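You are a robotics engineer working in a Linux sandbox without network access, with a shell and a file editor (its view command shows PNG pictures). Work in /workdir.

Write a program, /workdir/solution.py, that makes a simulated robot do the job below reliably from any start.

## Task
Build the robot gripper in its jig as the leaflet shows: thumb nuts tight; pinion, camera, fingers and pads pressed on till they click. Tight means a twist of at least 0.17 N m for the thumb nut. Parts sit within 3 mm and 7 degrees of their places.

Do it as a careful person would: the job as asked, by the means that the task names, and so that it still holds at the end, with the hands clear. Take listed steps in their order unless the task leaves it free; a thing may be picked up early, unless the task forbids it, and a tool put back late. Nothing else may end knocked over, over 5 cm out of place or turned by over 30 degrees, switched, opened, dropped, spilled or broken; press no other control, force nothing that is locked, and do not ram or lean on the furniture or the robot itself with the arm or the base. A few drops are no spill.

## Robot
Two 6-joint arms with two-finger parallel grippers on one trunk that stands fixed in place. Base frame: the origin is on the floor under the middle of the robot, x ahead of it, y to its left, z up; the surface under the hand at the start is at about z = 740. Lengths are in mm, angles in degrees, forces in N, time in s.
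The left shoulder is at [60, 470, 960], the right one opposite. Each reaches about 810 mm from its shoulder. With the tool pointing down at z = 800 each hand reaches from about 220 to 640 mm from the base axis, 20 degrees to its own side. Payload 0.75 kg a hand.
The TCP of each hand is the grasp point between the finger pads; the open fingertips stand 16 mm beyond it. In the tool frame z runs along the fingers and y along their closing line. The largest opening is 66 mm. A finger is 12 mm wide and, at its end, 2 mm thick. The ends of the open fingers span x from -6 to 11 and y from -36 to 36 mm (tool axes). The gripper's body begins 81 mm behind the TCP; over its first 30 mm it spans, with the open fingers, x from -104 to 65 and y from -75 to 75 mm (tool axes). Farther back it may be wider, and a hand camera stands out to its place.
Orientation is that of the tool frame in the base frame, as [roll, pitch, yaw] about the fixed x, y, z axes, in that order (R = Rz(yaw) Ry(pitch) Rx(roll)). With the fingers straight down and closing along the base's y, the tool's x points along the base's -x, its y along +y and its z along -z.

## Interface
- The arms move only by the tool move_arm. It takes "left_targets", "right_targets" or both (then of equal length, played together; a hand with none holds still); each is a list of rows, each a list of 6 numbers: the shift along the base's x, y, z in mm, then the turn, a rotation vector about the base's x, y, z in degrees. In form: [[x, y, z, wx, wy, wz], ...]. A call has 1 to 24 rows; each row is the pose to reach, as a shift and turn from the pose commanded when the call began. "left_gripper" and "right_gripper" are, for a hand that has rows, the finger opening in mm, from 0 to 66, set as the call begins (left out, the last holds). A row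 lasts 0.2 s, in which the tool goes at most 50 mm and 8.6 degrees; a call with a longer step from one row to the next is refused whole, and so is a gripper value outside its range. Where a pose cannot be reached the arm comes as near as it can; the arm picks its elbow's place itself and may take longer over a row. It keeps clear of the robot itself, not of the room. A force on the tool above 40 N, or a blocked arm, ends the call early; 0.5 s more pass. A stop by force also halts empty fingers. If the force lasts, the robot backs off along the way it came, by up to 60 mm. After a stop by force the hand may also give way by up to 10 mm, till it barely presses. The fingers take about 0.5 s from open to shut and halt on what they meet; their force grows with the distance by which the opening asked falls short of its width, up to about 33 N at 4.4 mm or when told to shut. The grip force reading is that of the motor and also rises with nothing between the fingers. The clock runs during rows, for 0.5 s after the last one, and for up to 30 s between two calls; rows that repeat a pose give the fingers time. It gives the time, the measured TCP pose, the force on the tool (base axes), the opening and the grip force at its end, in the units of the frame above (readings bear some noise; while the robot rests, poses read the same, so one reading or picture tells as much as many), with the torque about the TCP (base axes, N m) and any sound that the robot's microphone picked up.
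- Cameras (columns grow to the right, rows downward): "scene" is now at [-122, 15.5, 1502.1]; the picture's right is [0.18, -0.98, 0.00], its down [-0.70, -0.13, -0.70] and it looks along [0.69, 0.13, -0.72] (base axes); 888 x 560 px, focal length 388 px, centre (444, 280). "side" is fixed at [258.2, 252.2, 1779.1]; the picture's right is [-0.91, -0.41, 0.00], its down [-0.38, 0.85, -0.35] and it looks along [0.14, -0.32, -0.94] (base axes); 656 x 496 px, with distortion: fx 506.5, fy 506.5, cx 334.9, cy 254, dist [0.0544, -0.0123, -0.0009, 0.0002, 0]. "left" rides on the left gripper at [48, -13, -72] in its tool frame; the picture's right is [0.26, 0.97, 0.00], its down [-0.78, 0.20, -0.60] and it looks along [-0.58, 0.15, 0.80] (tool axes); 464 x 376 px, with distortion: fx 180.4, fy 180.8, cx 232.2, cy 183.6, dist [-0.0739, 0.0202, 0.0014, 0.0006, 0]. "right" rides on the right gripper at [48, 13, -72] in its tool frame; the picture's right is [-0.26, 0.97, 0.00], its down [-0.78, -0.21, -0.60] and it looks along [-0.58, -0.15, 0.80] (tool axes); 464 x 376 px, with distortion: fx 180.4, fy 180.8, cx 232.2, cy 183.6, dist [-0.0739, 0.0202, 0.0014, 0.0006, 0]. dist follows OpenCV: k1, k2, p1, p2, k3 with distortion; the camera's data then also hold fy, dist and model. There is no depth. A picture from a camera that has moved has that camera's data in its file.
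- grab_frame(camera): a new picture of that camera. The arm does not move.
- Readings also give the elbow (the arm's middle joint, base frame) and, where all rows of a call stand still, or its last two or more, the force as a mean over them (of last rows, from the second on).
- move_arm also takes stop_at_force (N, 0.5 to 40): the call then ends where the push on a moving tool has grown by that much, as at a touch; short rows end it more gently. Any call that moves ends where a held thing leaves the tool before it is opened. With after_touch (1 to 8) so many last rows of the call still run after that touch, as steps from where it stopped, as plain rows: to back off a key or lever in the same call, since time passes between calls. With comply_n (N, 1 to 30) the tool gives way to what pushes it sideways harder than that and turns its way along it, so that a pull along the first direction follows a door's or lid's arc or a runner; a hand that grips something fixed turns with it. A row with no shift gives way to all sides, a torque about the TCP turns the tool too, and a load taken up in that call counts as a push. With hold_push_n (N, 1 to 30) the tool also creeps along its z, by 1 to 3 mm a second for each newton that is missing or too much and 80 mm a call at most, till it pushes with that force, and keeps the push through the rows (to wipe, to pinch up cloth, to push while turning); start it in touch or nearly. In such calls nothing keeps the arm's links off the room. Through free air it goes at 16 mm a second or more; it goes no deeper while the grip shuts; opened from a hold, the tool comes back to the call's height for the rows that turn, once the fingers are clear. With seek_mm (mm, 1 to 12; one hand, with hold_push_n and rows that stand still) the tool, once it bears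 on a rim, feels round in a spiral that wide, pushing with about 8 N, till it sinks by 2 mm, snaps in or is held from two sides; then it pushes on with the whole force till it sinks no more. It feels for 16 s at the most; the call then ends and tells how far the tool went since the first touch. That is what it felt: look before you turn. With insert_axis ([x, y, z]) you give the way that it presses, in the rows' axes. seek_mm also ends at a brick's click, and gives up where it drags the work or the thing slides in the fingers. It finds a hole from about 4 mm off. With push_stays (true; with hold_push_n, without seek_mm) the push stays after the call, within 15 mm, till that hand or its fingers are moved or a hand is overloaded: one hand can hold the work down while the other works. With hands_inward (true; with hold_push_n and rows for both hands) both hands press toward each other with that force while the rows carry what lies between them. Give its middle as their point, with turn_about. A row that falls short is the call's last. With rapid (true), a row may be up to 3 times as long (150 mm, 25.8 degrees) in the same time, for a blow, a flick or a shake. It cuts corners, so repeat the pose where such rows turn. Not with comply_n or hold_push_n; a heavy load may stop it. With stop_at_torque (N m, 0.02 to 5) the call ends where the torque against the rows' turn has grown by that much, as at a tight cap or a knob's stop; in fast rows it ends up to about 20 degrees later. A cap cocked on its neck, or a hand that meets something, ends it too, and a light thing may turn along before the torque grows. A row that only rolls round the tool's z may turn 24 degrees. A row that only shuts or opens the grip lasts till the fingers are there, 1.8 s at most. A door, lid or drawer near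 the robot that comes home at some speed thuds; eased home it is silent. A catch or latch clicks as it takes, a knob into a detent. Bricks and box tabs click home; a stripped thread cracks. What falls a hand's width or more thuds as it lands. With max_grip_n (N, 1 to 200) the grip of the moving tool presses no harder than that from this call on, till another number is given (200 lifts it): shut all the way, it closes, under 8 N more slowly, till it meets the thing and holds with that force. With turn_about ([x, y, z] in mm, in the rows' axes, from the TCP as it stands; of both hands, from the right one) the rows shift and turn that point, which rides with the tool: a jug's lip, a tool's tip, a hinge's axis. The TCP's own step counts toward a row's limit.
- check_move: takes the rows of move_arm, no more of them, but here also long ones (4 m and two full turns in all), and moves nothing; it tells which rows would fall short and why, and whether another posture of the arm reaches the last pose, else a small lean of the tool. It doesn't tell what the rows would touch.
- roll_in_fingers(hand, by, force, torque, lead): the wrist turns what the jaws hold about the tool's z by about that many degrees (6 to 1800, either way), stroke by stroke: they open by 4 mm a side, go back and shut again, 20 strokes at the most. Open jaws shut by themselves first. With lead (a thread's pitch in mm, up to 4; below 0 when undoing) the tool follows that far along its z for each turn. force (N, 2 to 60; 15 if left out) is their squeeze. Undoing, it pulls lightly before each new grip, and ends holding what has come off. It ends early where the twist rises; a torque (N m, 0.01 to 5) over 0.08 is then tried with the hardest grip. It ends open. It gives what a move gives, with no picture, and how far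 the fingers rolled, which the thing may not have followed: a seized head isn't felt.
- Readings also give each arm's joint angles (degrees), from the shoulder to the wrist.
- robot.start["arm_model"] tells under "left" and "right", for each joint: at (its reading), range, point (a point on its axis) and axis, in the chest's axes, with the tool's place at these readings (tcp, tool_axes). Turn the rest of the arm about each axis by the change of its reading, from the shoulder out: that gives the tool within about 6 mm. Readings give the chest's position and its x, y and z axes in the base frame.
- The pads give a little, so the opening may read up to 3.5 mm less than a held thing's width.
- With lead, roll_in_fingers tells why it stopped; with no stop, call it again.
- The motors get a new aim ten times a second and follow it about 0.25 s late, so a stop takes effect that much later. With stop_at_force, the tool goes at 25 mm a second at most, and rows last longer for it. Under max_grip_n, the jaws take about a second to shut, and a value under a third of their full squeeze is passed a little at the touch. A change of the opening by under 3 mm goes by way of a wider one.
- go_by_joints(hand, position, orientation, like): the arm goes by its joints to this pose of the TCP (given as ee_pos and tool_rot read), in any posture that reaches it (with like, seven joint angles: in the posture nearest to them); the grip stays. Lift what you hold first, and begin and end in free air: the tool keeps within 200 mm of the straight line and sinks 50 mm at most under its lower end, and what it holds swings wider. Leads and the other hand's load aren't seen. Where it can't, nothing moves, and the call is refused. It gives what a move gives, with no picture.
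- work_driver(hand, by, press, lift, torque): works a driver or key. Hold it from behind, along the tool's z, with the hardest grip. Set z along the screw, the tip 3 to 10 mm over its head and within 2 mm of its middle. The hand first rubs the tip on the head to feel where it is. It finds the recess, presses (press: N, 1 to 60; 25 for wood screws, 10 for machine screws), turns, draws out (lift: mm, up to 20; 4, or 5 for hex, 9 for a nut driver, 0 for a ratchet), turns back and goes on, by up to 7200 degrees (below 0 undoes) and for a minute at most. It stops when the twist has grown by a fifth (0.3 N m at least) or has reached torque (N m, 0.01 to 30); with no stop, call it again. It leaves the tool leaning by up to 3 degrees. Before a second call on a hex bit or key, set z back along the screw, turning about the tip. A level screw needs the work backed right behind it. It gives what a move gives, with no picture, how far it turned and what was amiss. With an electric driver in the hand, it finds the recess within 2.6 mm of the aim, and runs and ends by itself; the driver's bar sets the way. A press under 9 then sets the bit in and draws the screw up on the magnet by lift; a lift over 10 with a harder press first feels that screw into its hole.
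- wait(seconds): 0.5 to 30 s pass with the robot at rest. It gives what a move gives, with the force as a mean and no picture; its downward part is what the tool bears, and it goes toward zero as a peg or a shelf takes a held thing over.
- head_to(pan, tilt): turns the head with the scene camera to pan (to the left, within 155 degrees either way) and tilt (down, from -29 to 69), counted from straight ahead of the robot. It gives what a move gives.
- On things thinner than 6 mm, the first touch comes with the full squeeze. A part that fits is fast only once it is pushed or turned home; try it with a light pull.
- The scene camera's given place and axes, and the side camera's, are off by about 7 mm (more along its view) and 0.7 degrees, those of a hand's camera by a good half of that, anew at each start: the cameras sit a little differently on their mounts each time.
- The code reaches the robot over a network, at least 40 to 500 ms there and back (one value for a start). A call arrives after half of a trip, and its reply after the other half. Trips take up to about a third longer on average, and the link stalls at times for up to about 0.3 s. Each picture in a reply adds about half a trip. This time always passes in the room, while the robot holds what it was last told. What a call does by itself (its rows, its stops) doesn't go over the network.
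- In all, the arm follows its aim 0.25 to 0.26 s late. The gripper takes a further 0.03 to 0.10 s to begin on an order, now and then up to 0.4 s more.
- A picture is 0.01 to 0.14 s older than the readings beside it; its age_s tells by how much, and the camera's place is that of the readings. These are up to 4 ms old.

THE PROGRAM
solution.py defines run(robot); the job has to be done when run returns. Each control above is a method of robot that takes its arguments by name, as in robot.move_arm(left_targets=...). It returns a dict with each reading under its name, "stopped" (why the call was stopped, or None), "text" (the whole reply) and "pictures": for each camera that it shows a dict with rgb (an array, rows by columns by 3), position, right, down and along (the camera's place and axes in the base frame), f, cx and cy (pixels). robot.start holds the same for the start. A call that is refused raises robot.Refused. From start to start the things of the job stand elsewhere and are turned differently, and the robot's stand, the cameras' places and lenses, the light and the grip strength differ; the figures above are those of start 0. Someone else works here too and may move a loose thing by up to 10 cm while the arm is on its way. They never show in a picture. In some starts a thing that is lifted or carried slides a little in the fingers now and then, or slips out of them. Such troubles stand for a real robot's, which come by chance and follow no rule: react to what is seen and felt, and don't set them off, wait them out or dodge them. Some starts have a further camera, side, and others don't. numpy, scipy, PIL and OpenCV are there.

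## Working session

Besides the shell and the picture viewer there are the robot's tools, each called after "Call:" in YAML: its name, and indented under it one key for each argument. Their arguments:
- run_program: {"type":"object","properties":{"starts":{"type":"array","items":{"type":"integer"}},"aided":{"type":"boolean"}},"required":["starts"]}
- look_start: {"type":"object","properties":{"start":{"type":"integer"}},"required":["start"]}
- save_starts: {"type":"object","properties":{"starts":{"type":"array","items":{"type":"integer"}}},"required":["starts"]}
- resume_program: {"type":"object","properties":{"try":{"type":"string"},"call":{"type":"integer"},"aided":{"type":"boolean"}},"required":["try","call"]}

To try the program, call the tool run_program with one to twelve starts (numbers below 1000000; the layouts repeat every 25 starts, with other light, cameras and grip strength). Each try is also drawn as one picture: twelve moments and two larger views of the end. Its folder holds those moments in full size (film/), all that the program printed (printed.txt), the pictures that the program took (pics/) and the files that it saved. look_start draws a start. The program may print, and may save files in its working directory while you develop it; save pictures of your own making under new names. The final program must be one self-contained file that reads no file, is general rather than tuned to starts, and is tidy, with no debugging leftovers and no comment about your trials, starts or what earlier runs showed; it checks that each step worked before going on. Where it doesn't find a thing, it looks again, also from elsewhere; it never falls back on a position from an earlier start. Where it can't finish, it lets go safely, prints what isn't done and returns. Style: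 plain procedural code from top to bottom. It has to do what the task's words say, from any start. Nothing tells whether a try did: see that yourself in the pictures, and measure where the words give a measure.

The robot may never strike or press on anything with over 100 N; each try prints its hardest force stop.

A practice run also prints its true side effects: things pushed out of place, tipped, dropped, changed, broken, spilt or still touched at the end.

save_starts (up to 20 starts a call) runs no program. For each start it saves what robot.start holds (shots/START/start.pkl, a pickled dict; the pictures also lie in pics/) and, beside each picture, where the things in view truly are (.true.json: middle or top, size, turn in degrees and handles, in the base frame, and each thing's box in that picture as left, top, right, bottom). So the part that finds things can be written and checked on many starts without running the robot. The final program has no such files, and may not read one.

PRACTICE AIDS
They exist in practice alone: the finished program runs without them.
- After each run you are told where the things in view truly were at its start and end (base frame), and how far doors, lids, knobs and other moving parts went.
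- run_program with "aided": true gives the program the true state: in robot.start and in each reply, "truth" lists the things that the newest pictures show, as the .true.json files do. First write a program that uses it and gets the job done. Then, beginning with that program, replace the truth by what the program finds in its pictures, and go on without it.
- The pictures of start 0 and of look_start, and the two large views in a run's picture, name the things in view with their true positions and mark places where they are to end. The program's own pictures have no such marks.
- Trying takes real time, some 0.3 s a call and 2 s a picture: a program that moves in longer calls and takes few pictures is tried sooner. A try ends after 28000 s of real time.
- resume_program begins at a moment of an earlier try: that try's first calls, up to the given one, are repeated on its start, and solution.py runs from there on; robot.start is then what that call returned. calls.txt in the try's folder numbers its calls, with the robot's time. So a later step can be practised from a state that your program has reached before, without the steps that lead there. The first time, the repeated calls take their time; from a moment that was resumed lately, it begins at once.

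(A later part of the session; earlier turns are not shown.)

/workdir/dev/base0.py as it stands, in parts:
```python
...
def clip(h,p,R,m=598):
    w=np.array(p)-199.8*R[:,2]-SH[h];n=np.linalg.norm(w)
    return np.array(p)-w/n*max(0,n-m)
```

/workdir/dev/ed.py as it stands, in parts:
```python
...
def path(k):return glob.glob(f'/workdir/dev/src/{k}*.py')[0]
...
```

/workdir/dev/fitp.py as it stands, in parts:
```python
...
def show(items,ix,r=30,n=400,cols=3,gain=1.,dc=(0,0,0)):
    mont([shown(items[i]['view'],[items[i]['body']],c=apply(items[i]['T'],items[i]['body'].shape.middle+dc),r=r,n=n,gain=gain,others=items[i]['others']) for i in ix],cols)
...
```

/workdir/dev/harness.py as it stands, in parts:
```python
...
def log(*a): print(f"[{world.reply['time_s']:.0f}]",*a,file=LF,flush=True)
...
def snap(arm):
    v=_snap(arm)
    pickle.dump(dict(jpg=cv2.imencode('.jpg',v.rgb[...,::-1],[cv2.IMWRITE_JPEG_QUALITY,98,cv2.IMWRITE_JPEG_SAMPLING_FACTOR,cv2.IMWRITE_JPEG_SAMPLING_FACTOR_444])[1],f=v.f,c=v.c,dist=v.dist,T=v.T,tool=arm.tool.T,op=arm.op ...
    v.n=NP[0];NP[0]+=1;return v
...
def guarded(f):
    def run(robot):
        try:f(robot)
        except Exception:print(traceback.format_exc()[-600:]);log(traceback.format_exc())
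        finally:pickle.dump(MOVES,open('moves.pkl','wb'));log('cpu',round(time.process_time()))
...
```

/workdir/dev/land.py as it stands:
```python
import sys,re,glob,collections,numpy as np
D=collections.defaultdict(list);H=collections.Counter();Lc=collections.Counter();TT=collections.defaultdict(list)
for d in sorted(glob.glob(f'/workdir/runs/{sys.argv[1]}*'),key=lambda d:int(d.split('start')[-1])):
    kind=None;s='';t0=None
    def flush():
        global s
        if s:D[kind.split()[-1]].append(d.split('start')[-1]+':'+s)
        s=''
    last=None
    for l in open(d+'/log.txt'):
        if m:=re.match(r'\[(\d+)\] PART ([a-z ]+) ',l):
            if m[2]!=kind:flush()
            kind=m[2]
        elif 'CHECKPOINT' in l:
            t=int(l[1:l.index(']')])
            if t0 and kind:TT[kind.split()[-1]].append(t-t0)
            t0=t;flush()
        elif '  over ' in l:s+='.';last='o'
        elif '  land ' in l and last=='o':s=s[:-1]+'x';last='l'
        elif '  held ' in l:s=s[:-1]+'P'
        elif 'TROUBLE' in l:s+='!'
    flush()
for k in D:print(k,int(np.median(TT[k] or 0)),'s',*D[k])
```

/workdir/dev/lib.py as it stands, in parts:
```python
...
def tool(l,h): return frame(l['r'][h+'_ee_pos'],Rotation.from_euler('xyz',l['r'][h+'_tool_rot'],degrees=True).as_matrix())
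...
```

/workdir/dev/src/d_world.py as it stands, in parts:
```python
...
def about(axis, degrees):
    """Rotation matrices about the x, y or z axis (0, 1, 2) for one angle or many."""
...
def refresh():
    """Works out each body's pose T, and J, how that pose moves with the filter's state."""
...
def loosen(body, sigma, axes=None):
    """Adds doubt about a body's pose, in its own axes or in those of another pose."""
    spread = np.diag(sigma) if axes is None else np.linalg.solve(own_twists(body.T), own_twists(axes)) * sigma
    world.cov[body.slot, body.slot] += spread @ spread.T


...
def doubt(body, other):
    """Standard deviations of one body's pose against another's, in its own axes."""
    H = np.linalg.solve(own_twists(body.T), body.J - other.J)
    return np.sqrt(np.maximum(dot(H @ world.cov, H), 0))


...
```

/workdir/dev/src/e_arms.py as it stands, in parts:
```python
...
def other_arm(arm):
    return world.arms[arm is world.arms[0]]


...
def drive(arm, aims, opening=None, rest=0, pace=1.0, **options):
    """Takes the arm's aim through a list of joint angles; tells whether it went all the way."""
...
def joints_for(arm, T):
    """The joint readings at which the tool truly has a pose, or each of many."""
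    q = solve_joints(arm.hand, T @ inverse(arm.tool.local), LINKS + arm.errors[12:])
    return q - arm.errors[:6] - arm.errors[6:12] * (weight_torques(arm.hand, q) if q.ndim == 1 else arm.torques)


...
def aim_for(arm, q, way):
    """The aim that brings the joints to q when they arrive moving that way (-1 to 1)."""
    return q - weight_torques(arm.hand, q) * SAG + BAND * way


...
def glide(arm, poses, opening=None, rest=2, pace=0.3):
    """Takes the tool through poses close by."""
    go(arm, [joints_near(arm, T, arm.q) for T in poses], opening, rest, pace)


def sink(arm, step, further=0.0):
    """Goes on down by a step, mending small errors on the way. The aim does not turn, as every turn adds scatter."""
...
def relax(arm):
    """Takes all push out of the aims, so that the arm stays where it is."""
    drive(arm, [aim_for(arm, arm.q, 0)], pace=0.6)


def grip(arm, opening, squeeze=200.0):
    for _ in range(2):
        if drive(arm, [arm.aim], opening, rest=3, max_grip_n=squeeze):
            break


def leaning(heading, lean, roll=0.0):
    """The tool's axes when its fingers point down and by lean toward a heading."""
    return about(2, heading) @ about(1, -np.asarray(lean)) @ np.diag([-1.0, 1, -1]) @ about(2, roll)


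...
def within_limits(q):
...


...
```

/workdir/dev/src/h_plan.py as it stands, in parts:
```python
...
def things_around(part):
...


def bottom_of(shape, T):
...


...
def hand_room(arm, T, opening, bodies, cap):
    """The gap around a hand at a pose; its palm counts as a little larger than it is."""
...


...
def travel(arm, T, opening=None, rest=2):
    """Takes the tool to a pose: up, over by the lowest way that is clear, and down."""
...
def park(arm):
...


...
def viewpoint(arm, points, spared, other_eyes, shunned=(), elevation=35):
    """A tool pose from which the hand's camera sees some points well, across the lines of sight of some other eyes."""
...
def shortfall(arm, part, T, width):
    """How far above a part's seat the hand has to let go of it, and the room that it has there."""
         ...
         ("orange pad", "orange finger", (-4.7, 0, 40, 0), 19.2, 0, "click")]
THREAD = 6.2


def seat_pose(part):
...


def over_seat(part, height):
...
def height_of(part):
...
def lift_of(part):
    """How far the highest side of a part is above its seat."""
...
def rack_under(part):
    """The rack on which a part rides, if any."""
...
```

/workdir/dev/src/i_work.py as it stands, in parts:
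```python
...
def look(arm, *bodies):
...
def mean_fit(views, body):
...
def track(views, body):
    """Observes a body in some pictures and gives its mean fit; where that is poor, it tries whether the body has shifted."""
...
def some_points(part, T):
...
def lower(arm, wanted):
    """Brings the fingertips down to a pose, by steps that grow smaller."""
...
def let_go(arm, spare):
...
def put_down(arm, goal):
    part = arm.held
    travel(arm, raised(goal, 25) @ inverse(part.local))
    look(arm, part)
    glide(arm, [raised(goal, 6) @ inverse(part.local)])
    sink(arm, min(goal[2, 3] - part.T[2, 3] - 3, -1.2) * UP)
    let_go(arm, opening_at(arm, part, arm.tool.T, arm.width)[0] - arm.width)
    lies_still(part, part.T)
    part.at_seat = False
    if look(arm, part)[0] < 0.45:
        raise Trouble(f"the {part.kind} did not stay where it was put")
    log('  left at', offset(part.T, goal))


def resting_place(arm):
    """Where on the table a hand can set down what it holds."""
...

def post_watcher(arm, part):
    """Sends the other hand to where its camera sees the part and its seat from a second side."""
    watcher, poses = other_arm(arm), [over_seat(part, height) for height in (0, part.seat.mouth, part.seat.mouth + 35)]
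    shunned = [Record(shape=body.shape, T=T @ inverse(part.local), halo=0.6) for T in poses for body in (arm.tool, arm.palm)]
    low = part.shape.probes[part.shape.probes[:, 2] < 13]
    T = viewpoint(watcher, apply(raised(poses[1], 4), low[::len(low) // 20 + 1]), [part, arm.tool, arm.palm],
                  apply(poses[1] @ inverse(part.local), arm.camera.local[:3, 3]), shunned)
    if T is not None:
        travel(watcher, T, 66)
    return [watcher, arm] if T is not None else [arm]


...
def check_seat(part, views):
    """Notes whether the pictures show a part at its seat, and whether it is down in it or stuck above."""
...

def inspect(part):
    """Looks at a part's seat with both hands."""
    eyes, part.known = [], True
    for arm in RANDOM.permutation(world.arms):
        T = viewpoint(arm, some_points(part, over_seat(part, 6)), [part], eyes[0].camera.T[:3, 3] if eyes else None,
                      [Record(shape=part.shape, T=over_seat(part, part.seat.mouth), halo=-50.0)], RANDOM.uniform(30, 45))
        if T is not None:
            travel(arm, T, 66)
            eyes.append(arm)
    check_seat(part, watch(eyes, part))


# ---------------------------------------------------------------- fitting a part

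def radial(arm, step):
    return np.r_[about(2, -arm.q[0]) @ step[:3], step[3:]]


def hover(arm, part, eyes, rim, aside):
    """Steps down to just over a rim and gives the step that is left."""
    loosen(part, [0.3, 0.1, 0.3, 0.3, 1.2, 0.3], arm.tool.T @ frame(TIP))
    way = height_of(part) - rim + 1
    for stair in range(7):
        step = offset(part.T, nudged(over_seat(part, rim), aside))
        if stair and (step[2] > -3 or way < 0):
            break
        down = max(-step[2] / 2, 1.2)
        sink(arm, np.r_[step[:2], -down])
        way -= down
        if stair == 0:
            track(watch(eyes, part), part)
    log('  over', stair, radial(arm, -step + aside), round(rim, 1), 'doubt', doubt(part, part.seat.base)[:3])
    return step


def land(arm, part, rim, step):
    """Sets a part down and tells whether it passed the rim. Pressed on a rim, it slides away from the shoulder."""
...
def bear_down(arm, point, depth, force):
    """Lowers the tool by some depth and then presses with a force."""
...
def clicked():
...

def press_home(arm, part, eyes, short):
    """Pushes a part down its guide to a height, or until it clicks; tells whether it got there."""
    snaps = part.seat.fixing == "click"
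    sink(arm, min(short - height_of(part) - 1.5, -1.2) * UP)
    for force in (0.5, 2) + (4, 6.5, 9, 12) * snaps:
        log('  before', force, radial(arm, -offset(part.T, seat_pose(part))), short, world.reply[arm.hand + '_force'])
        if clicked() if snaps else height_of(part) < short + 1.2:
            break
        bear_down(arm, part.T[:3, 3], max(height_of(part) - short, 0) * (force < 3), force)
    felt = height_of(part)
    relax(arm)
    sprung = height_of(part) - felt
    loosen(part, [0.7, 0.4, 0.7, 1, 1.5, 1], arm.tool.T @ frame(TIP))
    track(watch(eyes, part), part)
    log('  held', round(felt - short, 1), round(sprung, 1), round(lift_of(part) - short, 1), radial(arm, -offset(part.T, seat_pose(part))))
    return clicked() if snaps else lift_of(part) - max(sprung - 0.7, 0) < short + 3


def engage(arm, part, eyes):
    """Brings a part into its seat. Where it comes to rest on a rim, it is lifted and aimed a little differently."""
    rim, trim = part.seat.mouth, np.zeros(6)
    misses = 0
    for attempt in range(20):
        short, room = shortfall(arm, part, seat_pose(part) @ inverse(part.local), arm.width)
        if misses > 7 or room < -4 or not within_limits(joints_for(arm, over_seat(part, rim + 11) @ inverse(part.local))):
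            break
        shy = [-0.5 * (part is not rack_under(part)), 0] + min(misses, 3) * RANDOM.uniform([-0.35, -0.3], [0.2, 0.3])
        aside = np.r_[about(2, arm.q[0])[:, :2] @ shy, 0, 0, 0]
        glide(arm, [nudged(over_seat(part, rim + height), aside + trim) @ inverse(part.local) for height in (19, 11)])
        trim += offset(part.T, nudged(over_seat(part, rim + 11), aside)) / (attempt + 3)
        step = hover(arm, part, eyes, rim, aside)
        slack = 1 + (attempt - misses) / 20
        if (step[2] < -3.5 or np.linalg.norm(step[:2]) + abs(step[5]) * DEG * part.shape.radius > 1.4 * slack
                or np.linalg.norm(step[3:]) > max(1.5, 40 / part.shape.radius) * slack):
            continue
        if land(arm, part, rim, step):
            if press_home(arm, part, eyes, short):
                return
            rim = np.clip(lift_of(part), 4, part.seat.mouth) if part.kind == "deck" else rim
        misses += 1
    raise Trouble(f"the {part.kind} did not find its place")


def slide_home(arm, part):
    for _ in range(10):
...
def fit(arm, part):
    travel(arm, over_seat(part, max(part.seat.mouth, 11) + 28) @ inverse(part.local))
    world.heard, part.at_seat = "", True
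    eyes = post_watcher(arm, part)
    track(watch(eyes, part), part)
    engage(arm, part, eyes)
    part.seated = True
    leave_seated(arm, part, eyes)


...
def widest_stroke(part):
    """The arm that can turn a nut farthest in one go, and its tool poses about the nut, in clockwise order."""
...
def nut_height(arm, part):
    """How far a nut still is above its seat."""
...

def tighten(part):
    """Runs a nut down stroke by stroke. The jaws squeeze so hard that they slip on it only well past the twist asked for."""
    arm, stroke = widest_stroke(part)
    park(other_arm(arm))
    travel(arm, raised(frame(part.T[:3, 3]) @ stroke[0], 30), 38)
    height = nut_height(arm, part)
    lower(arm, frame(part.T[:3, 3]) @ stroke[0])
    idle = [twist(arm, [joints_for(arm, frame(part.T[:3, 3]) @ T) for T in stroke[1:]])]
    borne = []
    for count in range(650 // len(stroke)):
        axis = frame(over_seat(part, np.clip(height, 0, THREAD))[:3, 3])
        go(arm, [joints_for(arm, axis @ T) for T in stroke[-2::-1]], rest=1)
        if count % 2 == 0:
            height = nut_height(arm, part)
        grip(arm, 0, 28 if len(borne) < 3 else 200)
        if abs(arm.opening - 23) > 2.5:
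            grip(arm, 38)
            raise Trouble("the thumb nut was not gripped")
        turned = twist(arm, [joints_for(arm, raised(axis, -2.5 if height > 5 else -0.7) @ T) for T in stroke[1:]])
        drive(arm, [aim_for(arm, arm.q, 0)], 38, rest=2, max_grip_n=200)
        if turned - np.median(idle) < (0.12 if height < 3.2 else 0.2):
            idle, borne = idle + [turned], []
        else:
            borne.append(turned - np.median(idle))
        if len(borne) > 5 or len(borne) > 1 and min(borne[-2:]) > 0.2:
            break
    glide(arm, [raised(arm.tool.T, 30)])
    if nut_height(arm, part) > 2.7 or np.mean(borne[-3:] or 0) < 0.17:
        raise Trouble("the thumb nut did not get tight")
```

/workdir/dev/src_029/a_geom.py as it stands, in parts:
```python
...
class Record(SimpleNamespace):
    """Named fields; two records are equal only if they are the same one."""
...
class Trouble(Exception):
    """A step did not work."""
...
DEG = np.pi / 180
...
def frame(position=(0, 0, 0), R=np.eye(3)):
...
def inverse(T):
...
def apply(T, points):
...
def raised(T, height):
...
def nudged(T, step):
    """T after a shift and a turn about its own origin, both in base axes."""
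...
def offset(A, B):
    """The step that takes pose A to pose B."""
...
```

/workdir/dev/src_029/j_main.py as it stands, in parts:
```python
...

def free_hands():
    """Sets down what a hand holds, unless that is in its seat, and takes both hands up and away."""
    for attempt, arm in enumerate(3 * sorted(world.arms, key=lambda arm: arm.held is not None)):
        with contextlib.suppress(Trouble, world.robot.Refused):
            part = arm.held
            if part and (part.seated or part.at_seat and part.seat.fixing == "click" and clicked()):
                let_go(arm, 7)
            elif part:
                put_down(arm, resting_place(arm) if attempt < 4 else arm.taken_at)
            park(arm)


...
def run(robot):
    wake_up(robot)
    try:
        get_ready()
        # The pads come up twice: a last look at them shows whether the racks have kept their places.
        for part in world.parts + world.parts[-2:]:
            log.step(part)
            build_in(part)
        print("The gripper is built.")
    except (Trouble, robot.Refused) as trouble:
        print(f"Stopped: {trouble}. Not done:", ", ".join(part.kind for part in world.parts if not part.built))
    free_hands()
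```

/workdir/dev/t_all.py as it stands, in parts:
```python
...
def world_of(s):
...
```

```bash
cd /workdir; cat dev/ed.py; python dev/land.py 029 | cut -c1-260; cat dev/src/g_find.py
```

```text
import glob,re
def path(k):return glob.glob(f'/workdir/dev/src/{k}*.py')[0]
def rep(a,b,n=1):
    F=[f for f in sorted(glob.glob('/workdir/dev/src/*.py')) if a in open(f).read()];c=sum(open(f).read().count(a) for f in F)
    if not c or (n and c!=n):print('REP FAILED',c,repr(a[:90]));return
    for f in F:s=open(f).read();open(f,'w').write(s.replace(a,b))
def fn(text,name=None):
    """replace (or delete, with text='') the top-level function of that name"""
    name=name or re.search(r'def (\w+)',text).group(1)
    for f in glob.glob('/workdir/dev/src/*.py'):
        s=open(f).read();m=re.search(r'^(@[^\n]*\n)?def '+name+r'\(.*?(?=^\S|\Z)',s,re.S|re.M)
        if m:open(f,'w').write(s[:m.start()]+(text.strip('\n')+'\n\n\n' if text else '')+s[m.end():]);return
    print('FN FAILED',name)
battery 124 s 1:.P 2:...P 3:.P 6:P 8:P 10:P 11:P 12:P 14:.P 21:..P
controller 101 s 1:xx..x.xx...x.xx!P 2:P 3:P 6:...P 8:P 10:.P 11:P 12:.P 14:.P 21:.P
servo 89 s 1:.P 2:!..P 3:P 6:.P 8:!.....xP 10:P 11:..P 12:.P 14:.P 21:.P
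deck 91 s 1:..P.!!!!!!!! 2:PP 3:P 6:.P 8:....P 10:P 11:P 12:P 14:......PP!!!!!!!! 21:P
pinion 86 s 2:P 3:P 6:P 8:.P 10:P 11:P 12:.x.P 21:P
rack 110 s 2:P 2:..P 3:P 3:.P 6:P 6:...x..P 8:....x.x.P 8:x.P 10:...P 10:P 11:P 11:P 12:..P 12:.P 21:..P 21:P
spacer 94 s 2:xPP 2:....P 3:P 3:P 6:P 6:P 8:P 8:P 10:P 10:P 11:P 11:.P 12:P 12:.P 21:P 21:P
roller 87 s 2:P 2:.P 3:.P 3:x.x.P 6:P 6:!P 8:P 8:..xxP 10:x!P 10:P 11:P 11:P 12:P 12:.P 21:.x.P 21:x..x..P
cover 121 s 2:.x.xxx...xxP.x!.xxxxx..xx..x!!x..Px.x.x.Pxx!.P.x.xx.....Px.xP!....x..xxxxxx.x!.xx..x.x..xxx.x!xx.x............! 3:.P 6:P 8:....P 10:P 11:P 12:..P 21:......x...PPP.P
camera 84 s 3:.P 6:!!!!!!!! 8:!!!!!!!! 10:!!!!!!!! 11:P 12:.P 21:!..P
nut 512 s 3:P 3:P 11:P!!! 12:P 12:x.xxx..x.xP 21:..P! 21:..P
finger 198 s 3:P 3:P 12:...xxxxxxx.x!P 12:x.xx.xxx.xx!...x..P 21:x....xx..x.x..xP 21:P
pad 95 s 3:P 3:P 12:.P 12:.P 12:! 21:P 21:!!!!!!
# ---------------------------------------------------------------- finding parts by colour and shape

def tints(view):
    """Each pixel's red against green and green against blue, and its brightness, as logarithms."""
    red, green, blue = np.log(view.soft + 8).transpose(2, 0, 1)
    return np.dstack([red - green, green - blue]), green


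def table_tint(view):
    pixels = np.mgrid[5:view.rgb.shape[1]:8, 5:view.rgb.shape[0]:8].reshape(2, -1).T
    spots = on_level(view, pixels, TABLE)
    shown = on_table(spots, 50) & unhidden(view, spots, [arm.tool for arm in world.arms])
    return np.median(tints(view)[0][pixels[shown, 1], pixels[shown, 0]], 0)


def on_table(points, margin=0.0):
    """Whether points lie over the part of the table that is in front of the leaflet."""
    ahead, aside, _ = (points - world.jig.T[:3, 3]).T
    return (ahead > margin - 330) & (ahead < np.where(abs(aside) > 300, 300, 190) - margin) & (abs(aside) < 610 - margin)


def colours(view):
    """For each stuff, the pixels that may show it."""
    if view.colours is None:
        tint, light = tints(view)
        u, w = (tint - view.camera.tint).transpose(2, 0, 1)
        hue, strength = np.arctan2(w, u) / DEG, np.hypot(u, w)
        warmth = cv2.GaussianBlur(u + w, (0, 0), 0.9)
        table = ((abs(warmth) < 0.05) & (strength < 0.15)) * np.exp(light - 5) + 1e-4
        dark = light < cv2.blur(light * table, (51, 51)) / cv2.blur(table, (51, 51)) - 0.52
        found = {name: (hue > low) & (hue < high) & (strength > least) for name, low, high, least in (
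            ("red", -15, 24, 0.33), ("orange", 24, 58, 0.38), ("brass", 60, 100, 0.36),
            ("green", 105, 175, 0.2), ("blue", -165, -100, 0.2))}
        vivid = cv2.dilate((strength > 0.33).astype(np.uint8), np.ones((5, 5))) > 0
        pale = (warmth > 0.065) & ~vivid & ~dark
        bores = dark & (cv2.blur(pale.astype(np.float32), (15, 15)) > 0.3)
        view.colours = dict(found, yellow=found["brass"], black=dark & (strength < 0.3) & ~found["green"],
                            white=pale, steel=pale | bores)
    return view.colours


def stuffs_of(kind):
    return {solid[0] for solid in shape_of(kind).solids}


def colour_mask(view, kind):
    return np.any([colours(view)[stuff] for stuff in stuffs_of(kind)], 0).astype(np.uint8)


def paint(view, shape, T, canvas=None, corner=(0, 0)):
    """Fills the pixels that a shape covers. Of steel only the top counts, as its sides mirror the table."""
    canvas = np.zeros(view.rgb.shape[:2], np.uint8) if canvas is None else canvas
    points = apply(T, shape.probes)
    if shape.solids[0][0] == "steel":
        points[:, 2] = np.maximum(points[:, 2], points[shape.members[0], 2].max() - 2)
    pixels = np.rint((project(view, points)[0] - corner) * 8).astype(np.int32)
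    for members in shape.members:
        cv2.fillConvexPoly(canvas, cv2.convexHull(pixels[members]), 1, cv2.LINE_8, 3)
    return canvas


def grown(mask, pixels):
    return cv2.dilate(mask, cv2.getStructuringElement(cv2.MORPH_ELLIPSE, (2 * pixels + 1,) * 2))


def keep_view(view):
    """Ties a picture to the camera's present pose, and notes which pixels the robot hides."""
    covered = None
    for body in solid_bodies():
        if body.shape.solids[0][0] == "robot" and body.parent is not view.camera.parent:
            if project(view, apply(body.T, body.shape.middle))[1] > 20:
                covered = paint(view, body.shape, body.T, covered)
    view.open = 1 - grown(covered, 3)
    view.camera = Record(T=view.T, J=0, parent=world.table, tint=view.camera.tint)
    return view


def overlap(view, kind, T):
    """How well a part at a pose fills a patch of its colour, from 0 to 1, and how many of its pixels show."""
    shape = shape_of(kind)
    pixels, depth = project(view, apply(T, shape.corners))
    if in_picture(view, pixels).mean() < 0.6 or depth.min() < 20:
        return 0.0, 0
    (left, top), (right, bottom) = np.maximum(pixels.min(0) - 6, 0).astype(int), (pixels.max(0) + 7).astype(int)
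    window = np.s_[top:bottom, left:right]
    mask, shown = colour_mask(view, kind)[window], view.open[window]
    whole = paint(view, shape, T, np.zeros_like(mask), (left, top))
    inside, around = whole & shown, (grown(whole, 3) - grown(whole, 1)) & shown
    if inside.sum() < 0.6 * whole.sum() or not around.any():
        return 0.0, 0
    return mask[inside > 0].mean() * (1 - mask[around > 0].mean()), int(inside.sum())


def floor_under(view, pixel):
    """The height of the table or of the work where a pixel looks."""
    eye, spot = view.T[:3, 3], on_level(view, pixel, TABLE)
    share = min(cast(body.shape, body.T, eye, spot)[0][0] for body in solid_bodies() if body.built)
    return eye[2] + min(share, 1) * (TABLE - eye[2])


def guesses_in(view, kind, rests):
    """Poses at which a part would cover one of the patches of its colour."""
    shape, mask = shape_of(kind), colour_mask(view, kind) & view.open
    _, _, stats, centres = cv2.connectedComponentsWithStats(cv2.morphologyEx(mask, cv2.MORPH_CLOSE, np.ones((2, 2))))
    for area, centre, rest in ((a, c, r) for a, c in zip(stats[1:, 4], centres[1:] - 0.5) if a > 20 for r in rests):
        floor = floor_under(view, centre)
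        level = floor + apply(rest, shape.middle)[2]
        spot = on_level(view, centre, level)[0]
        if not on_table(spot) or np.linalg.norm(spot - view.T[:3, 3]) > 420:
            continue
        if not 0.2 < area / (paint(view, shape, standing(*spot[:2], floor) @ rest).sum() + 1) < 2.5:
            continue
        tried = []
        for yaw in range(0, max(SYMMETRY.get(kind, 360), 1) if abs(rest[2, 2]) > 0.99 else 360, 15):
            T = standing(*spot[:2], floor, yaw) @ rest
            for _ in range(2):
                moments = cv2.moments(paint(view, shape, T) & view.open, True)
                if moments["m00"]:
                    T[:3, 3] += spot - on_level(view, np.array([moments["m10"], moments["m01"]]) / moments["m00"], level)[0]
            tried.append((overlap(view, kind, T)[0], T))
        scores = np.array([score for score, _ in tried])
        peaks = (scores >= np.roll(scores, 1)) & (scores >= np.roll(scores, -1)) & (scores > max(scores.max() - 0.1, 0.25))
        yield from sorted(itertools.compress(tried, peaks), key=lambda guess: -guess[0])[:4]


def apart(kind, A, B):
    """The distance and the angle between two poses of a part, leaving out turns that make no difference."""
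    period, middle = SYMMETRY.get(kind, 360), shape_of(kind).middle
    between = inverse(A) @ B
    return np.linalg.norm(apply(between, middle) - middle), np.hypot(tilt_of(between), period and wrap(yaw_of(between), period))


def try_guess(views, part, T):
    """Fits a part to the pictures that show it best, from a guess; gives a score from 0 to 1."""
    views = sorted((view for view in views if overlap(view, part.kind, T)[1]), key=lambda view: -overlap(view, part.kind, T)[1])[:4]
    up = abs(T[2, :3])
    sideways = np.maximum(np.ptp(part.shape.corners, axis=0) / 14, 2.5)
    suppose(part, world.table, T, np.r_[sideways * (1 - up) + 0.7 * up, (0.3 if up[2] > 0.99 else 3) + 5 * up])
    fits = []
    for view in views:
        fits.append(observe(view, part, 0.25) or 0.0)
        loosen(part, [0.7, 0.7, 0.3, 0.1, 0.1, 0.5])
    scores, weights = np.array([overlap(view, part.kind, part.T) for view in views]).reshape(-1, 2).T
    weights = np.sqrt(weights)
    if len(views) > 2:
        weights[np.argmin(scores + fits)] *= 0.2
    return (scores + fits) @ weights / (2 * weights.sum() + 0.3 * weights.max(initial=1))


def spin_mask(part):
    """Leaves out the turn of a round part about its own axis."""
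    return np.array([1, 1, 1, 1, 1, SYMMETRY.get(part.kind) != 0])


def lies_still(part, T):
    """Notes that a part rests at about this pose: flat on the table, if it is near that."""
    rests = [rest @ standing(0, 0, 0, yaw) for rest in rests_of(part.kind) for yaw in range(0, 360, SYMMETRY.get(part.kind, 360) or 2)]
    rest = max(rests, key=lambda rest: rest[2, :3] @ T[2, :3])
    if abs(T[2, 3] - rest[2, 3] - TABLE) < 4 and rest[2, :3] @ T[2, :3] > 0.99:
        T = standing(*apply(T, part.shape.middle)[:2], TABLE, yaw_of(T @ inverse(rest))) @ rest
    up = abs(T[2, :3])
    suppose(part, world.table, T, np.r_[2 - 1.8 * up, 0.2 + 2 * up] * spin_mask(part))


def identify(views, parts, fallen=False):
    """Looks for parts in kept pictures, and marks those that it finds as known."""
    found = []
    for part in parts:
        part.known = False
    for kind, part in {part.kind: part for part in parts}.items():
        rests, tried = rests_of(kind)[:None if fallen else 1], []
        for _, T in sorted((guess for view in views for guess in guesses_in(view, kind, rests)), key=lambda guess: -guess[0]):
            fresh = all(np.any(np.array(apart(kind, T, old)) > [8, 20]) for old in tried)
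            if fresh and len(tried) < (40 if fallen else 14) and has_room(part, T):
                tried.append(T)
                found.append((try_guess(views, part, T) - 0.04 * (T[2, 2] < 0.9), kind, part.T))
    for score, kind, T in sorted(found, key=lambda item: -item[0]):
        part = next((part for part in parts if part.kind == kind and not part.known), None)
        if part and score > 0.52 and has_room(part, T):
            part.known, part.score = True, score
            lies_still(part, T)
    return found


def has_room(part, T):
    others = [body for body in solid_bodies() if body is not part and body.shape.solids[0][0] != "robot"]
    return clearance(part.shape, T, others, 0) > -2.5 and not any(
        gaps(body.shape, apply(inverse(body.T) @ T, [part.shape.middle])).min() < 0 for body in others)
```

```bash
cd /workdir; dev/e <<'E'
fn('''
def post_watcher(arm, part, eyes=()):
    """Sends the other hand to where its camera sees the part and its seat from a further side."""
    watcher, poses = other_arm(arm), [over_seat(part, height) for height in (0, part.seat.mouth, part.seat.mouth + 35)]
    shunned = [Record(shape=body.shape, T=T @ inverse(part.local), halo=0.6) for T in poses for body in (arm.tool, arm.palm)]
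    low = part.shape.probes[part.shape.probes[:, 2] < 13]
    sides = [apply(poses[1] @ inverse(part.local), arm.camera.local[:3, 3])] + [watcher.camera.T[:3, 3]] * (watcher in eyes)
    T = viewpoint(watcher, apply(raised(poses[1], 4), low[::len(low) // 20 + 1]), [part, arm.tool, arm.palm],
                  sides + blind_sides(part), shunned)
    if T is not None:
        travel(watcher, T, 66)
    return [watcher, arm] if T is not None or watcher in eyes else [arm]
''')
rep('''def post_watcher(''','''def blind_sides(part):
    """An eye in line with the racks cannot tell how far they have slid."""
    return [seat_pose(part)[:3, 3] + 200 * world.housing.T[:3, 0]] * (rack_under(part) is not None)


def post_watcher(''')
fn('''
def watch(eyes, part, slid=1.2):
    """Pictures of a part and of what it goes on, which has some play and may have slid with its rack."""
    views, base = [snap(arm) for arm in eyes][::-1], part.seat.base
    plates = [plate for plate in world.parts if plate.built and plate.kind in PLATES]
    loosen(world.housing, [0.15, 0.15, 0, 0, 0, 0.07])
    mean_fit(views, world.housing)
    if rack_under(base):
        loosen(rack_under(base), [slid, 0.2, 0, 0.4, 0.15, 0])
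    for body in dict.fromkeys(plates[-1:] + [base] * (base is not world.housing)):
        loosen(body, [0.25, 0.25, 0.05, 0.05, 0.05, 0.15])
        track(views, body)
    return views
''')
rep('''THREAD = 6.2
''','''PLATES = ("deck", "cover")
THREAD = 6.2
''')
fn('''
def inspect(part):
    """Looks at a part's seat with both hands, and from other sides if the part does not show."""
    sides, seated, part.known = blind_sides(part), part.seated, True
    for _ in range(2):
        eyes, part.seated = [], seated
        for arm in RANDOM.permutation(world.arms):
            T = viewpoint(arm, some_points(part, over_seat(part, 6)), [part], sides,
                          [Record(shape=part.shape, T=over_seat(part, part.seat.mouth), halo=-50.0)], RANDOM.uniform(30, 45))
            if T is not None:
                travel(arm, T, 66)
                eyes, sides = eyes + [arm], sides + [arm.camera.T[:3, 3]]
        check_seat(part, watch(eyes, part))
        if part.located:
            break
''')
fn('''
def hover(arm, part, eyes, rim, aside):
    """Steps down to just over a rim and gives the step that is left."""
    loosen(part, [0.3, 0.1, 0.3, 0.3, 1.2, 0.3], arm.tool.T @ frame(TIP))
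    way = height_of(part) - rim + 1
    for stair in range(7):
        step = offset(part.T, nudged(over_seat(part, rim), aside))
        if stair and (step[2] > -3.5 or way < 0):
            break
        down = max(-step[2] / 2, 1.2)
        sink(arm, np.r_[step[:2], -down])
        way -= down
        if stair == 0:
            track(watch(eyes, part, 0.2), part)
    log('  over', stair, radial(arm, -step + aside), round(rim, 1), 'doubt', doubt(part, part.seat.base)[:3])
    return step
''')
fn('''
def look_after_push(arm, part, eyes):
    """Sees how a part lies after a push that may have shifted it in the fingers."""
    loosen(part, [0.7, 0.4, 0.7, 1, 1.5, 1], arm.tool.T @ frame(TIP))
    track(watch(eyes, part), part)


def slide_down(arm, part, short):
    """Lowers a part along its guide, step by step, until it is at a height or is held up."""
    for _ in range(12):
        step, height = offset(part.T, over_seat(part, short)), height_of(part)
        if step[2] > -1.2 or np.linalg.norm(step[:2]) > 3:
            break
        down = min(1.5 - step[2], 6)
        sink(arm, np.r_[step[:2], -down])
        log('  down', radial(arm, -offset(part.T, over_seat(part, short))))
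        if height - height_of(part) < down / 2:
            break


def press_home(arm, part, eyes, short):
    """Pushes a part down its guide to a height, or until it clicks; tells whether it got there."""
    snaps = part.seat.fixing == "click"
    slide_down(arm, part, short)
    for force in (0.5, 2) + (4, 6.5, 9, 12) * snaps:
        log('  before', force, radial(arm, -offset(part.T, seat_pose(part))), short, world.reply[arm.hand + '_force'])
        left = height_of(part) - short
        if (clicked() if snaps else left < 1.2) or force > 3 and left > 6:
            break
        bear_down(arm, part.T[:3, 3], np.clip(left, 0, 4) * (force < 3), force)
    felt = height_of(part)
    relax(arm)
    sprung = height_of(part) - felt
    look_after_push(arm, part, eyes)
    log('  held', round(felt - short, 1), round(sprung, 1), round(lift_of(part) - short, 1), radial(arm, -offset(part.T, seat_pose(part))))
    return clicked() if snaps else lift_of(part) - max(sprung - 0.7, 0) < short + 3


def ease_home(arm, part, eyes, short):
    """Takes a part that has passed the rim home. Where it catches on the way, it is lifted a little and levelled."""
    if part.kind in PLATES:
        look_after_push(arm, part, eyes)
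        log('  plate', round(lift_of(part) - part.seat.mouth, 1), radial(arm, -offset(part.T, seat_pose(part))))
        if lift_of(part) > part.seat.mouth - 0.5:
            return False
    for attempt in range(4):
        if press_home(arm, part, eyes, short):
            return True
        lift, aside = lift_of(part), np.r_[attempt * RANDOM.uniform(-0.5, 0.5, 2), 0, 0, 0, 0]
        if lift > part.seat.mouth - 7 or attempt == 3:
            return False
        glide(arm, [nudged(over_seat(part, lift + up), aside) @ inverse(part.local) for up in (5, 2.5)])
''','press_home')
fn('''
def engage(arm, part, eyes):
    """Brings a part into its seat. Where it comes to rest on a rim, it is lifted and aimed a little differently."""
    rim, trim, misses, fresh = part.seat.mouth, np.zeros(6), 0, 0
    for attempt in range(20):
        if fresh == 0:
            track(watch(eyes, part), part)
            eyes, fresh = post_watcher(arm, part, eyes), 4
            track(watch(eyes[:1], part, 0.2), part)
        short, room = shortfall(arm, part, seat_pose(part) @ inverse(part.local), arm.width)
        if misses > 7 or room < -4 or not within_limits(joints_for(arm, over_seat(part, rim + 11) @ inverse(part.local))):
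            break
        shy = [-0.5 * (part is not rack_under(part)), 0] + min(misses, 3) * RANDOM.uniform([-0.35, -0.3], [0.2, 0.3])
        aside = np.r_[about(2, arm.q[0])[:, :2] @ shy, 0, 0, 0]
        glide(arm, [nudged(over_seat(part, rim + height), aside + trim) @ inverse(part.local) for height in (19, 11)])
        trim += offset(part.T, nudged(over_seat(part, rim + 11), aside)) / (attempt + 3)
        step, slack, fresh = hover(arm, part, eyes, rim, aside), 1 + (attempt - misses) / 20, fresh - 1
        if (step[2] < -4.5 or np.linalg.norm(step[:2]) + abs(step[5]) * DEG * part.shape.radius > 1.4 * slack
                or np.linalg.norm(step[3:]) > max(1.5, 40 / part.shape.radius) * slack):
            continue
        if land(arm, part, rim, step) and ease_home(arm, part, eyes, short):
            return eyes
        glide(arm, [over_seat(part, rim + 15) @ inverse(part.local)])
        misses, fresh = misses + 1, 0
    raise Trouble(f"the {part.kind} did not find its place")
''')
rep('''    eyes = post_watcher(arm, part)
    track(watch(eyes, part), part)
    engage(arm, part, eyes)
''','''    eyes = engage(arm, part, post_watcher(arm, part))
''')
fn('''
def twists(arm, stations, count):
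    """Takes the hand through a stroke; gives the twist at its last stations in N m, by how far the wrist lags."""
    readings = []
    for leg in np.split(np.array(stations), range(max(len(stations) - count, 0) + 1, len(stations))):
        go(arm, leg)
        lag = leg[-1] - arm.q
        readings.append((lag[5] + lag[3] * np.cos(arm.q[4] * DEG)) * STIFFNESS[5] / -arm.tool.T[2, 2])
    log('  twist', len(stations), 'op', arm.opening, world.reply[arm.hand + "_grasp_force"], 'lag', np.round(100 * np.array(readings)).astype(int).tolist())
    return readings
''','twist')
fn('''
def tighten(part):
    """Runs a nut down stroke by stroke. The jaws squeeze so hard that they slip on it only past the twist asked for."""
    arm, stroke = widest_stroke(part)
    park(other_arm(arm))
    travel(arm, raised(frame(part.T[:3, 3]) @ stroke[0], 30), 38)
    height = nut_height(arm, part)
    lower(arm, frame(part.T[:3, 3]) @ stroke[0])
    idle, peaks = twists(arm, [joints_for(arm, frame(part.T[:3, 3]) @ T) for T in stroke[1:]], 4), []
    for count in range(650 // len(stroke)):
        axis = frame(over_seat(part, np.clip(height, 0, THREAD))[:3, 3])
        go(arm, [joints_for(arm, axis @ T) for T in stroke[-2::-1]], rest=1)
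        if count % 2 == 0:
            height = nut_height(arm, part)
        grip(arm, 0, 28)
        if abs(arm.opening - 23) > 2.5:
            grip(arm, 38)
            raise Trouble("the thumb nut was not gripped")
        stations = [joints_for(arm, raised(axis, -2.5 if height > 5 else -0.7) @ T) for T in stroke[1:]]
        readings = twists(arm, stations, 4 if height < 3.2 or peaks else 1)
        drive(arm, [aim_for(arm, arm.q, 0)], 38, rest=2, max_grip_n=200)
        peaks.append(max(readings) - np.median(idle))
        if peaks[-1] < (0.13 if height < 3.2 else 0.2):
            idle, peaks = idle + readings, []
        if len(peaks) > 7 or len(peaks) > 2 and np.mean(peaks[-3:]) > 0.19:
            break
    glide(arm, [raised(arm.tool.T, 30)])
    if nut_height(arm, part) > 2.7 or len(peaks) < 3 or max(peaks) < 0.17:
        raise Trouble("the thumb nut did not get tight")
''')
rep('''    part = arm.held
    travel(arm, raised(goal, 25) @ inverse(part.local))
    look(arm, part)
''','''    part = arm.held
    travel(arm, raised(goal, 25) @ inverse(part.local))
    look(arm, part)
    goal = raised(goal, max(TABLE - bottom_of(arm.tool.shape, goal @ inverse(part.local)), 0))
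''')
fn('''
def feel_down(arm):
    """Lowers what a hand holds until it rests on something."""
    for _ in range(40):
        before = arm.tool.T
        glide(arm, [raised(before, -8)])
        if before[2, 3] - arm.tool.T[2, 3] < 3:
            break


def on_its_guide(part):
    return part.at_seat and lift_of(part) < part.seat.mouth - 4 and np.linalg.norm(offset(part.T, seat_pose(part))[:2]) < 5


def free_hands():
    """Sets down what a hand holds, unless its seat has taken it, and takes both hands up and away."""
    for attempt, arm in itertools.product(range(5), sorted(world.arms, key=lambda arm: arm.held is not None)):
        with contextlib.suppress(Trouble, world.robot.Refused):
            part = arm.held
            if part and (part.seated or on_its_guide(part) or attempt == 4):
                let_go(arm, 7)
            elif part and attempt < 3:
                put_down(arm, resting_place(arm) if attempt < 2 else arm.taken_at)
            elif part:
                feel_down(arm)
                let_go(arm, 7)
            park(arm)
''','free_hands')
rep('''        # The pads come up twice: a last look at them shows whether the racks have kept their places.
        for part in world.parts + world.parts[-2:]:
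''','''        for part in order_of_work():
''')
rep('''def run(robot):''','''def order_of_work():
    """The leaflet's order, with a second look at the racks before they are covered and at the pads in the end."""
    cover = [part.kind for part in world.parts].index("cover")
    racks = [part for part in world.parts if part is rack_under(part)]
    return world.parts[:cover] + racks + world.parts[cover:] + world.parts[-2:]


def run(robot):''')
E
grep -n "Record" dev/src/a_geom.py | head; sed -n 1,40p dev/src/a_geom.py; cat dev/t_all.py; cat dev/all; grep -n "palm" dev/src/b_shapes.py
```

```text
14:class Record(SimpleNamespace):
147:    shape = Record(solids=solids, planes=np.vstack(planes), first=np.cumsum([0] + [len(p) for p in planes[:-1]]),
164:    shape.edges = Record(**{key: value[keep] for key, value in fields.items()})
"""Builds the robot gripper in its jig, step by step as the leaflet shows."""
import contextlib
import functools
import itertools
from types import SimpleNamespace

import cv2
import numpy as np
from scipy.linalg import block_diag
from scipy.spatial import ConvexHull
from scipy.spatial.transform import Rotation


class Record(SimpleNamespace):
    """Named fields; two records are equal only if they are the same one."""
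    __eq__, __ne__, __hash__ = object.__eq__, object.__ne__, object.__hash__


class Trouble(Exception):
    """A step did not work."""


# ---------------------------------------------------------------- poses

UP = np.array([0.0, 0.0, 1.0])
DEG = np.pi / 180


def unit(v):
    return v / (np.linalg.norm(v, axis=-1, keepdims=True) + 1e-12)


def dot(a, b):
    return np.einsum("...i,...i->...", a, b)


def turn(x, y, z):
    """Rotation matrix of a rotation vector in degrees."""
    return cv2.Rodrigues(np.array([x, y, z], float) * DEG)[0]

"""plans every part on every layout; prints hops and the cost of the route"""
import sys,os,time;sys.path.insert(0,'/workdir/dev');os.chdir('/tmp')
from harness import *
import harness
lib.log=lambda *a:None
def world_of(s):
    restore(Record(start=None,Refused=None),sorted(glob.glob(f'/workdir/runs/0*_start{s}/cp_0.pkl'))[-1].split('runs/')[1])
    if not hasattr(world,'trunk'):world.trunk=Record(shape=make_shape([box("robot",-200,182,-560,560,740,837)],spacing=100),T=np.eye(4),halo=0.0)
    for a in world.arms:a.q=joints_for(a,parking(a))
    refresh()
def desc(arm,T):
    z=T[:3,2];return f"h{np.arctan2(z[1],z[0])/DEG:.0f}l{np.arccos(-z[2])/DEG:.0f}"
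if __name__=='__main__':
  kinds=sys.argv[1].split(',');LIM=float(os.environ.get('LIM',5))
  for s in map(int,sys.argv[2:] or range(25)):
    world_of(s);out=[]
    for p in world.parts:
        if any(k in p.kind for k in kinds):
          o=[];worst=0;at=p.T[:2,3].round().astype(int).tolist()
          for k in range(5*p.known):
            try:h=plan_hop(p,0)
            except Trouble as e:o.append('FAIL');worst=99;break
            A,B=h.start@h.hold,h.goal@h.hold
            c=[float(strain(h.arm,A)),crowding(h.arm,p,h.start,A,h.width,0),float(strain(h.arm,B)),crowding(h.arm,p,h.goal,B,h.width,1 if h.last else 2)];worst=max(worst,*c)
            z=apply(h.hold,TIP)[2];o.append(f"{h.arm.hand[0]}{h.width:.0f}z{z:.0f} {desc(h.arm,A)}({c[0]:.0f},{c[1]:.0f})>{desc(h.arm,B)}({c[2]:.0f},{c[3]:.0f})")
            if h.last:break
            p.parent=world.table;p.local=h.goal;refresh()
          if worst>LIM:out.append(f"{p.kind}{at} "+' '.join(o))
        p.parent=world.table;p.local=seat_pose(p);p.known=p.built=True;refresh()
    print(s,round(world.jig.T[1,3]),' | '.join(out),flush=True)
#!/bin/bash
cd /workdir; python dev/t_all.py $1 $(seq 0 12) > /tmp/a.txt 2>&1 & python dev/t_all.py $1 $(seq 13 24) > /tmp/b.txt 2>&1; wait; cat /tmp/a.txt /tmp/b.txt | grep -v '^[0-9]* [-0-9]* $'
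12:def palm_solids(side):
94:          "spacer": tube_model("black", 7.75, 12.7, 3.2), "palm camera": camera_model(), "thumb nut": nut_model(),
98:          "left palm": (palm_solids(-1), []), "right palm": (palm_solids(1), [])}
102:SYMMETRY = {"pinion": 0, "roller": 0, "spacer": 0, "palm camera": 0, "thumb nut": 0, "battery": 180, "controller": 180,
```

```bash
cd /workdir; dev/e <<'E'
rep('''        if fresh == 0:
            track(watch(eyes, part), part)
            eyes, fresh = post_watcher(arm, part, eyes), 4
            track(watch(eyes[:1], part, 0.2), part)
        short, room''','''        short, room''')
rep('''            break
        shy = [''','''            break
        if fresh == 0:
            glide(arm, [over_seat(part, rim + 15) @ inverse(part.local)])
            track(watch(eyes, part), part)
            eyes, fresh = post_watcher(arm, part, eyes), 4
            track(watch(eyes[:1], part, 0.2), part)
        shy = [''')
rep('''        glide(arm, [over_seat(part, rim + 15) @ inverse(part.local)])
        misses, fresh''','''        misses, fresh''')
fn('''
def on_its_guide(part):
    sunk = lift_of(part) < part.seat.mouth - 4 and np.linalg.norm(offset(part.T, seat_pose(part))[:2]) < 5
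    return part.at_seat and (sunk or part.seat.fixing == "click" and clicked())
''')
E
sed -n 1,22p dev/src/b_shapes.py; dev/show camera_model
cat > /tmp/t20.py <<'E'
import sys;sys.path.insert(0,'/workdir/dev')
from t_all import *
world_of(20);print(world.jig.T[:3,3])
cam=[p for p in world.parts if p.kind=='palm camera'][0]
print([(p.kind,p.T[:2,3].round().astype(int).tolist()) for p in world.parts if np.linalg.norm(p.T[:2,3]-cam.T[:2,3])<170])
def best(tag):
    arm=world.arms[1]
    for z,ahead in((8.5,3),(14.4,3),(14.4,5)):
      for off in (0,18):
        res=[]
        for heading,lean,roll in itertools.product(range(20,70,2),range(40,72,2),(0,180)):
            R=leaning(heading,lean,roll);tip=cam.T[:3,3]+about(2,heading)@[ahead,-off,z+4.9*abs(R[2,0])];T=frame(tip-R@TIP,R)
            q=joints_for(arm,T)
            if within_limits(q):res.append((round(min(hand_room(arm,raised(T,u),66 if off else 36,things_around(cam),30) for u in(0,15,35)),1),heading,lean,roll,q.round().tolist()))
        print(tag,z,ahead,off,len(res),max(res) if res else None)
best('start')
for p in world.parts:
    if p is cam:break
    p.parent=world.table;p.local=seat_pose(p);p.known=p.built=True;refresh()
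best('step')
E
python /tmp/t20.py
```

```text
# ---------------------------------------------------------------- the robot's hand, the jig and the parts

def finger_solids(opening):
    blade = [(x, y, 15.8) for x in (8.25, -1.6) for y in (0.1, 2.0)]
    blade += [(-27.5, 7.3, -57), (20.6, 6.1, -45), (-27.5, 28.5, -57), (20.6, 28.5, -45)]
    knuckle = [(17.5 + 9.9 * np.sin(a), y, -50 + 9.9 * np.cos(a)) for a in np.arange(-10, 170, 15) * DEG for y in (6.3, 26.6)]
    root = [(x, y, z) for x in (-18.7, 20.7) for y in (7.7, 24.5) for z in (-57, -85)]
    return [("robot", (np.array(points) + [0, opening / 2, 0]) * [1, side, 1], 0.0)
            for side in (-1, 1) for points in (blade, knuckle, root)]


def palm_solids(side):
    block = apply(frame((-81, 0, -104), turn(0, 25, 0)), box("", -21, 21, -22, 22, -24, 0)[1])
    camera = apply(frame((55, 15 * side, -82), turn(0, 0, 15 * side) @ turn(0, -37, 0)), box("", -9, 9, -9, 9, -9, 9)[1])
    return [box("robot", -23, 24, -70, 70, -100, -81), box("robot", -62, 45, -30, 30, -135, -100),
            box("robot", -26, 26, -32, 32, -225, -135), ("robot", block, 0.0), ("robot", camera, 0.0)]


def jig_model():
    solids = [box("wood", -115, 115, -55.2, 55.2, 0, 7)]
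    solids += [box("wood", 85.6 * s, 97.5 * s, -20, 20, 7, 22.8) for s in (-1, 1)]
    solids += [box("wood", 48.2 * s, 76 * s, 29.5 * t, 41.5 * t, 7, 22.8) for s in (-1, 1) for t in (-1, 1)]
def camera_model():
    return [lathe("black", [(11.8, 0.2), (11.8, 13.8)]), lathe("black", [(7.25, 13.8), (7.25, 19)])], []
[560.45  35.65 740.02]
[('palm camera', [652, -38]), ('orange finger', [612, -144]), ('orange pad', [636, -199])]
start 8.5 3 0 223 (np.float64(-5.8), 48, 54, 0, [33.0, 68.0, 49.0, 49.0, 17.0, -55.0])
start 8.5 3 18 223 (np.float64(-6.5), 42, 52, 0, [33.0, 68.0, 47.0, 28.0, 16.0, -31.0])
start 14.4 3 0 315 (np.float64(-2.9), 48, 48, 180, [34.0, 68.0, 45.0, 27.0, 24.0, 147.0])
start 14.4 3 18 277 (np.float64(-2.1), 38, 48, 0, [34.0, 68.0, 44.0, 7.0, 21.0, -8.0])
start 14.4 5 0 264 (np.float64(-3.9), 48, 56, 0, [33.0, 67.0, 50.0, 58.0, 16.0, -64.0])
start 14.4 5 18 249 (np.float64(-3.6), 40, 50, 0, [34.0, 68.0, 45.0, 15.0, 19.0, -17.0])
step 8.5 3 0 223 (np.float64(-8.2), 48, 54, 0, [33.0, 68.0, 49.0, 49.0, 17.0, -55.0])
step 8.5 3 18 223 (np.float64(-6.6), 42, 52, 0, [33.0, 68.0, 47.0, 28.0, 16.0, -31.0])
step 14.4 3 0 315 (np.float64(-4.4), 50, 50, 180, [33.0, 68.0, 47.0, 36.0, 22.0, 136.0])
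step 14.4 3 18 277 (np.float64(-4.8), 46, 52, 180, [32.0, 68.0, 48.0, 38.0, 18.0, 136.0])
step 14.4 5 0 264 (np.float64(-6.4), 48, 52, 0, [33.0, 68.0, 46.0, 37.0, 20.0, -43.0])
step 14.4 5 18 249 (np.float64(-5.2), 44, 52, 180, [33.0, 68.0, 48.0, 33.0, 17.0, 142.0])
```

```bash
cd /workdir; cat > /tmp/t20.py <<'E'
import sys;sys.path.insert(0,'/workdir/dev')
from t_all import *
world_of(20)
cam=[p for p in world.parts if p.kind=='palm camera'][0]
print(world.arms[1].errors[:6])
def best(tag):
    arm=world.arms[1]
    for z,ahead in((8.5,3),(14.4,3)):
      for bank in (0,8,14):
        res=[]
        for heading,lean,roll in itertools.product(range(20,70,5),range(40,64,4),(0,180)):
            R=about(2,heading)@about(0,bank)@leaning(0,lean,roll);tip=cam.T[:3,3]+about(2,heading)@[ahead,0,z+4.9*abs(R[2,0])];T=frame(tip-R@TIP,R)
            q=joints_for(arm,T)
            if within_limits(q):res.append((round(min(hand_room(arm,raised(T,u),36 if z<10 else 27,things_around(cam),30) for u in(0,15,35)),1),heading,lean,roll,q.round().tolist()))
        print(tag,z,bank,len(res),max(res) if res else None)
for p in world.parts:
    if p is cam:break
    p.parent=world.table;p.local=seat_pose(p);p.known=p.built=True;refresh()
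best('step')
JOINT_HIGH[1]-=1.5;best('worse')
E
python /tmp/t20.py
```

```text
[-0.69  0.16 -0.6   2.29 -0.78 -4.08]
step 8.5 0 28 (np.float64(-8.8), 50, 56, 0, [33.0, 68.0, 50.0, 61.0, 18.0, -69.0])
step 8.5 8 29 (np.float64(-10.9), 40, 52, 0, [34.0, 68.0, 48.0, 38.0, 17.0, -33.0])
step 8.5 14 26 (np.float64(-13.6), 40, 56, 0, [32.0, 68.0, 51.0, 68.0, 17.0, -59.0])
step 14.4 0 40 (np.float64(-5.3), 50, 52, 180, [33.0, 67.0, 49.0, 44.0, 20.0, 128.0])
step 14.4 8 36 (np.float64(-7.9), 35, 48, 0, [35.0, 68.0, 45.0, 15.0, 21.0, -7.0])
step 14.4 14 33 (np.float64(-9.4), 25, 44, 180, [36.0, 68.0, 44.0, 4.0, 24.0, -164.0])
worse 8.5 0 7 (np.float64(-13.8), 40, 52, 180, [36.0, 67.0, 52.0, 18.0, 11.0, 161.0])
worse 8.5 8 6 (np.float64(-14.3), 35, 56, 0, [35.0, 66.0, 54.0, 50.0, 7.0, -41.0])
worse 8.5 14 11 (np.float64(-14.3), 20, 56, 0, [39.0, 67.0, 54.0, -71.0, 8.0, 94.0])
worse 14.4 0 20 (np.float64(-9.6), 45, 56, 0, [34.0, 66.0, 53.0, 56.0, 12.0, -61.0])
worse 14.4 8 22 (np.float64(-9.1), 35, 52, 0, [35.0, 66.0, 50.0, 23.0, 14.0, -15.0])
worse 14.4 14 20 (np.float64(-12.6), 25, 48, 180, [37.0, 66.0, 49.0, 1.0, 16.0, -161.0])
```

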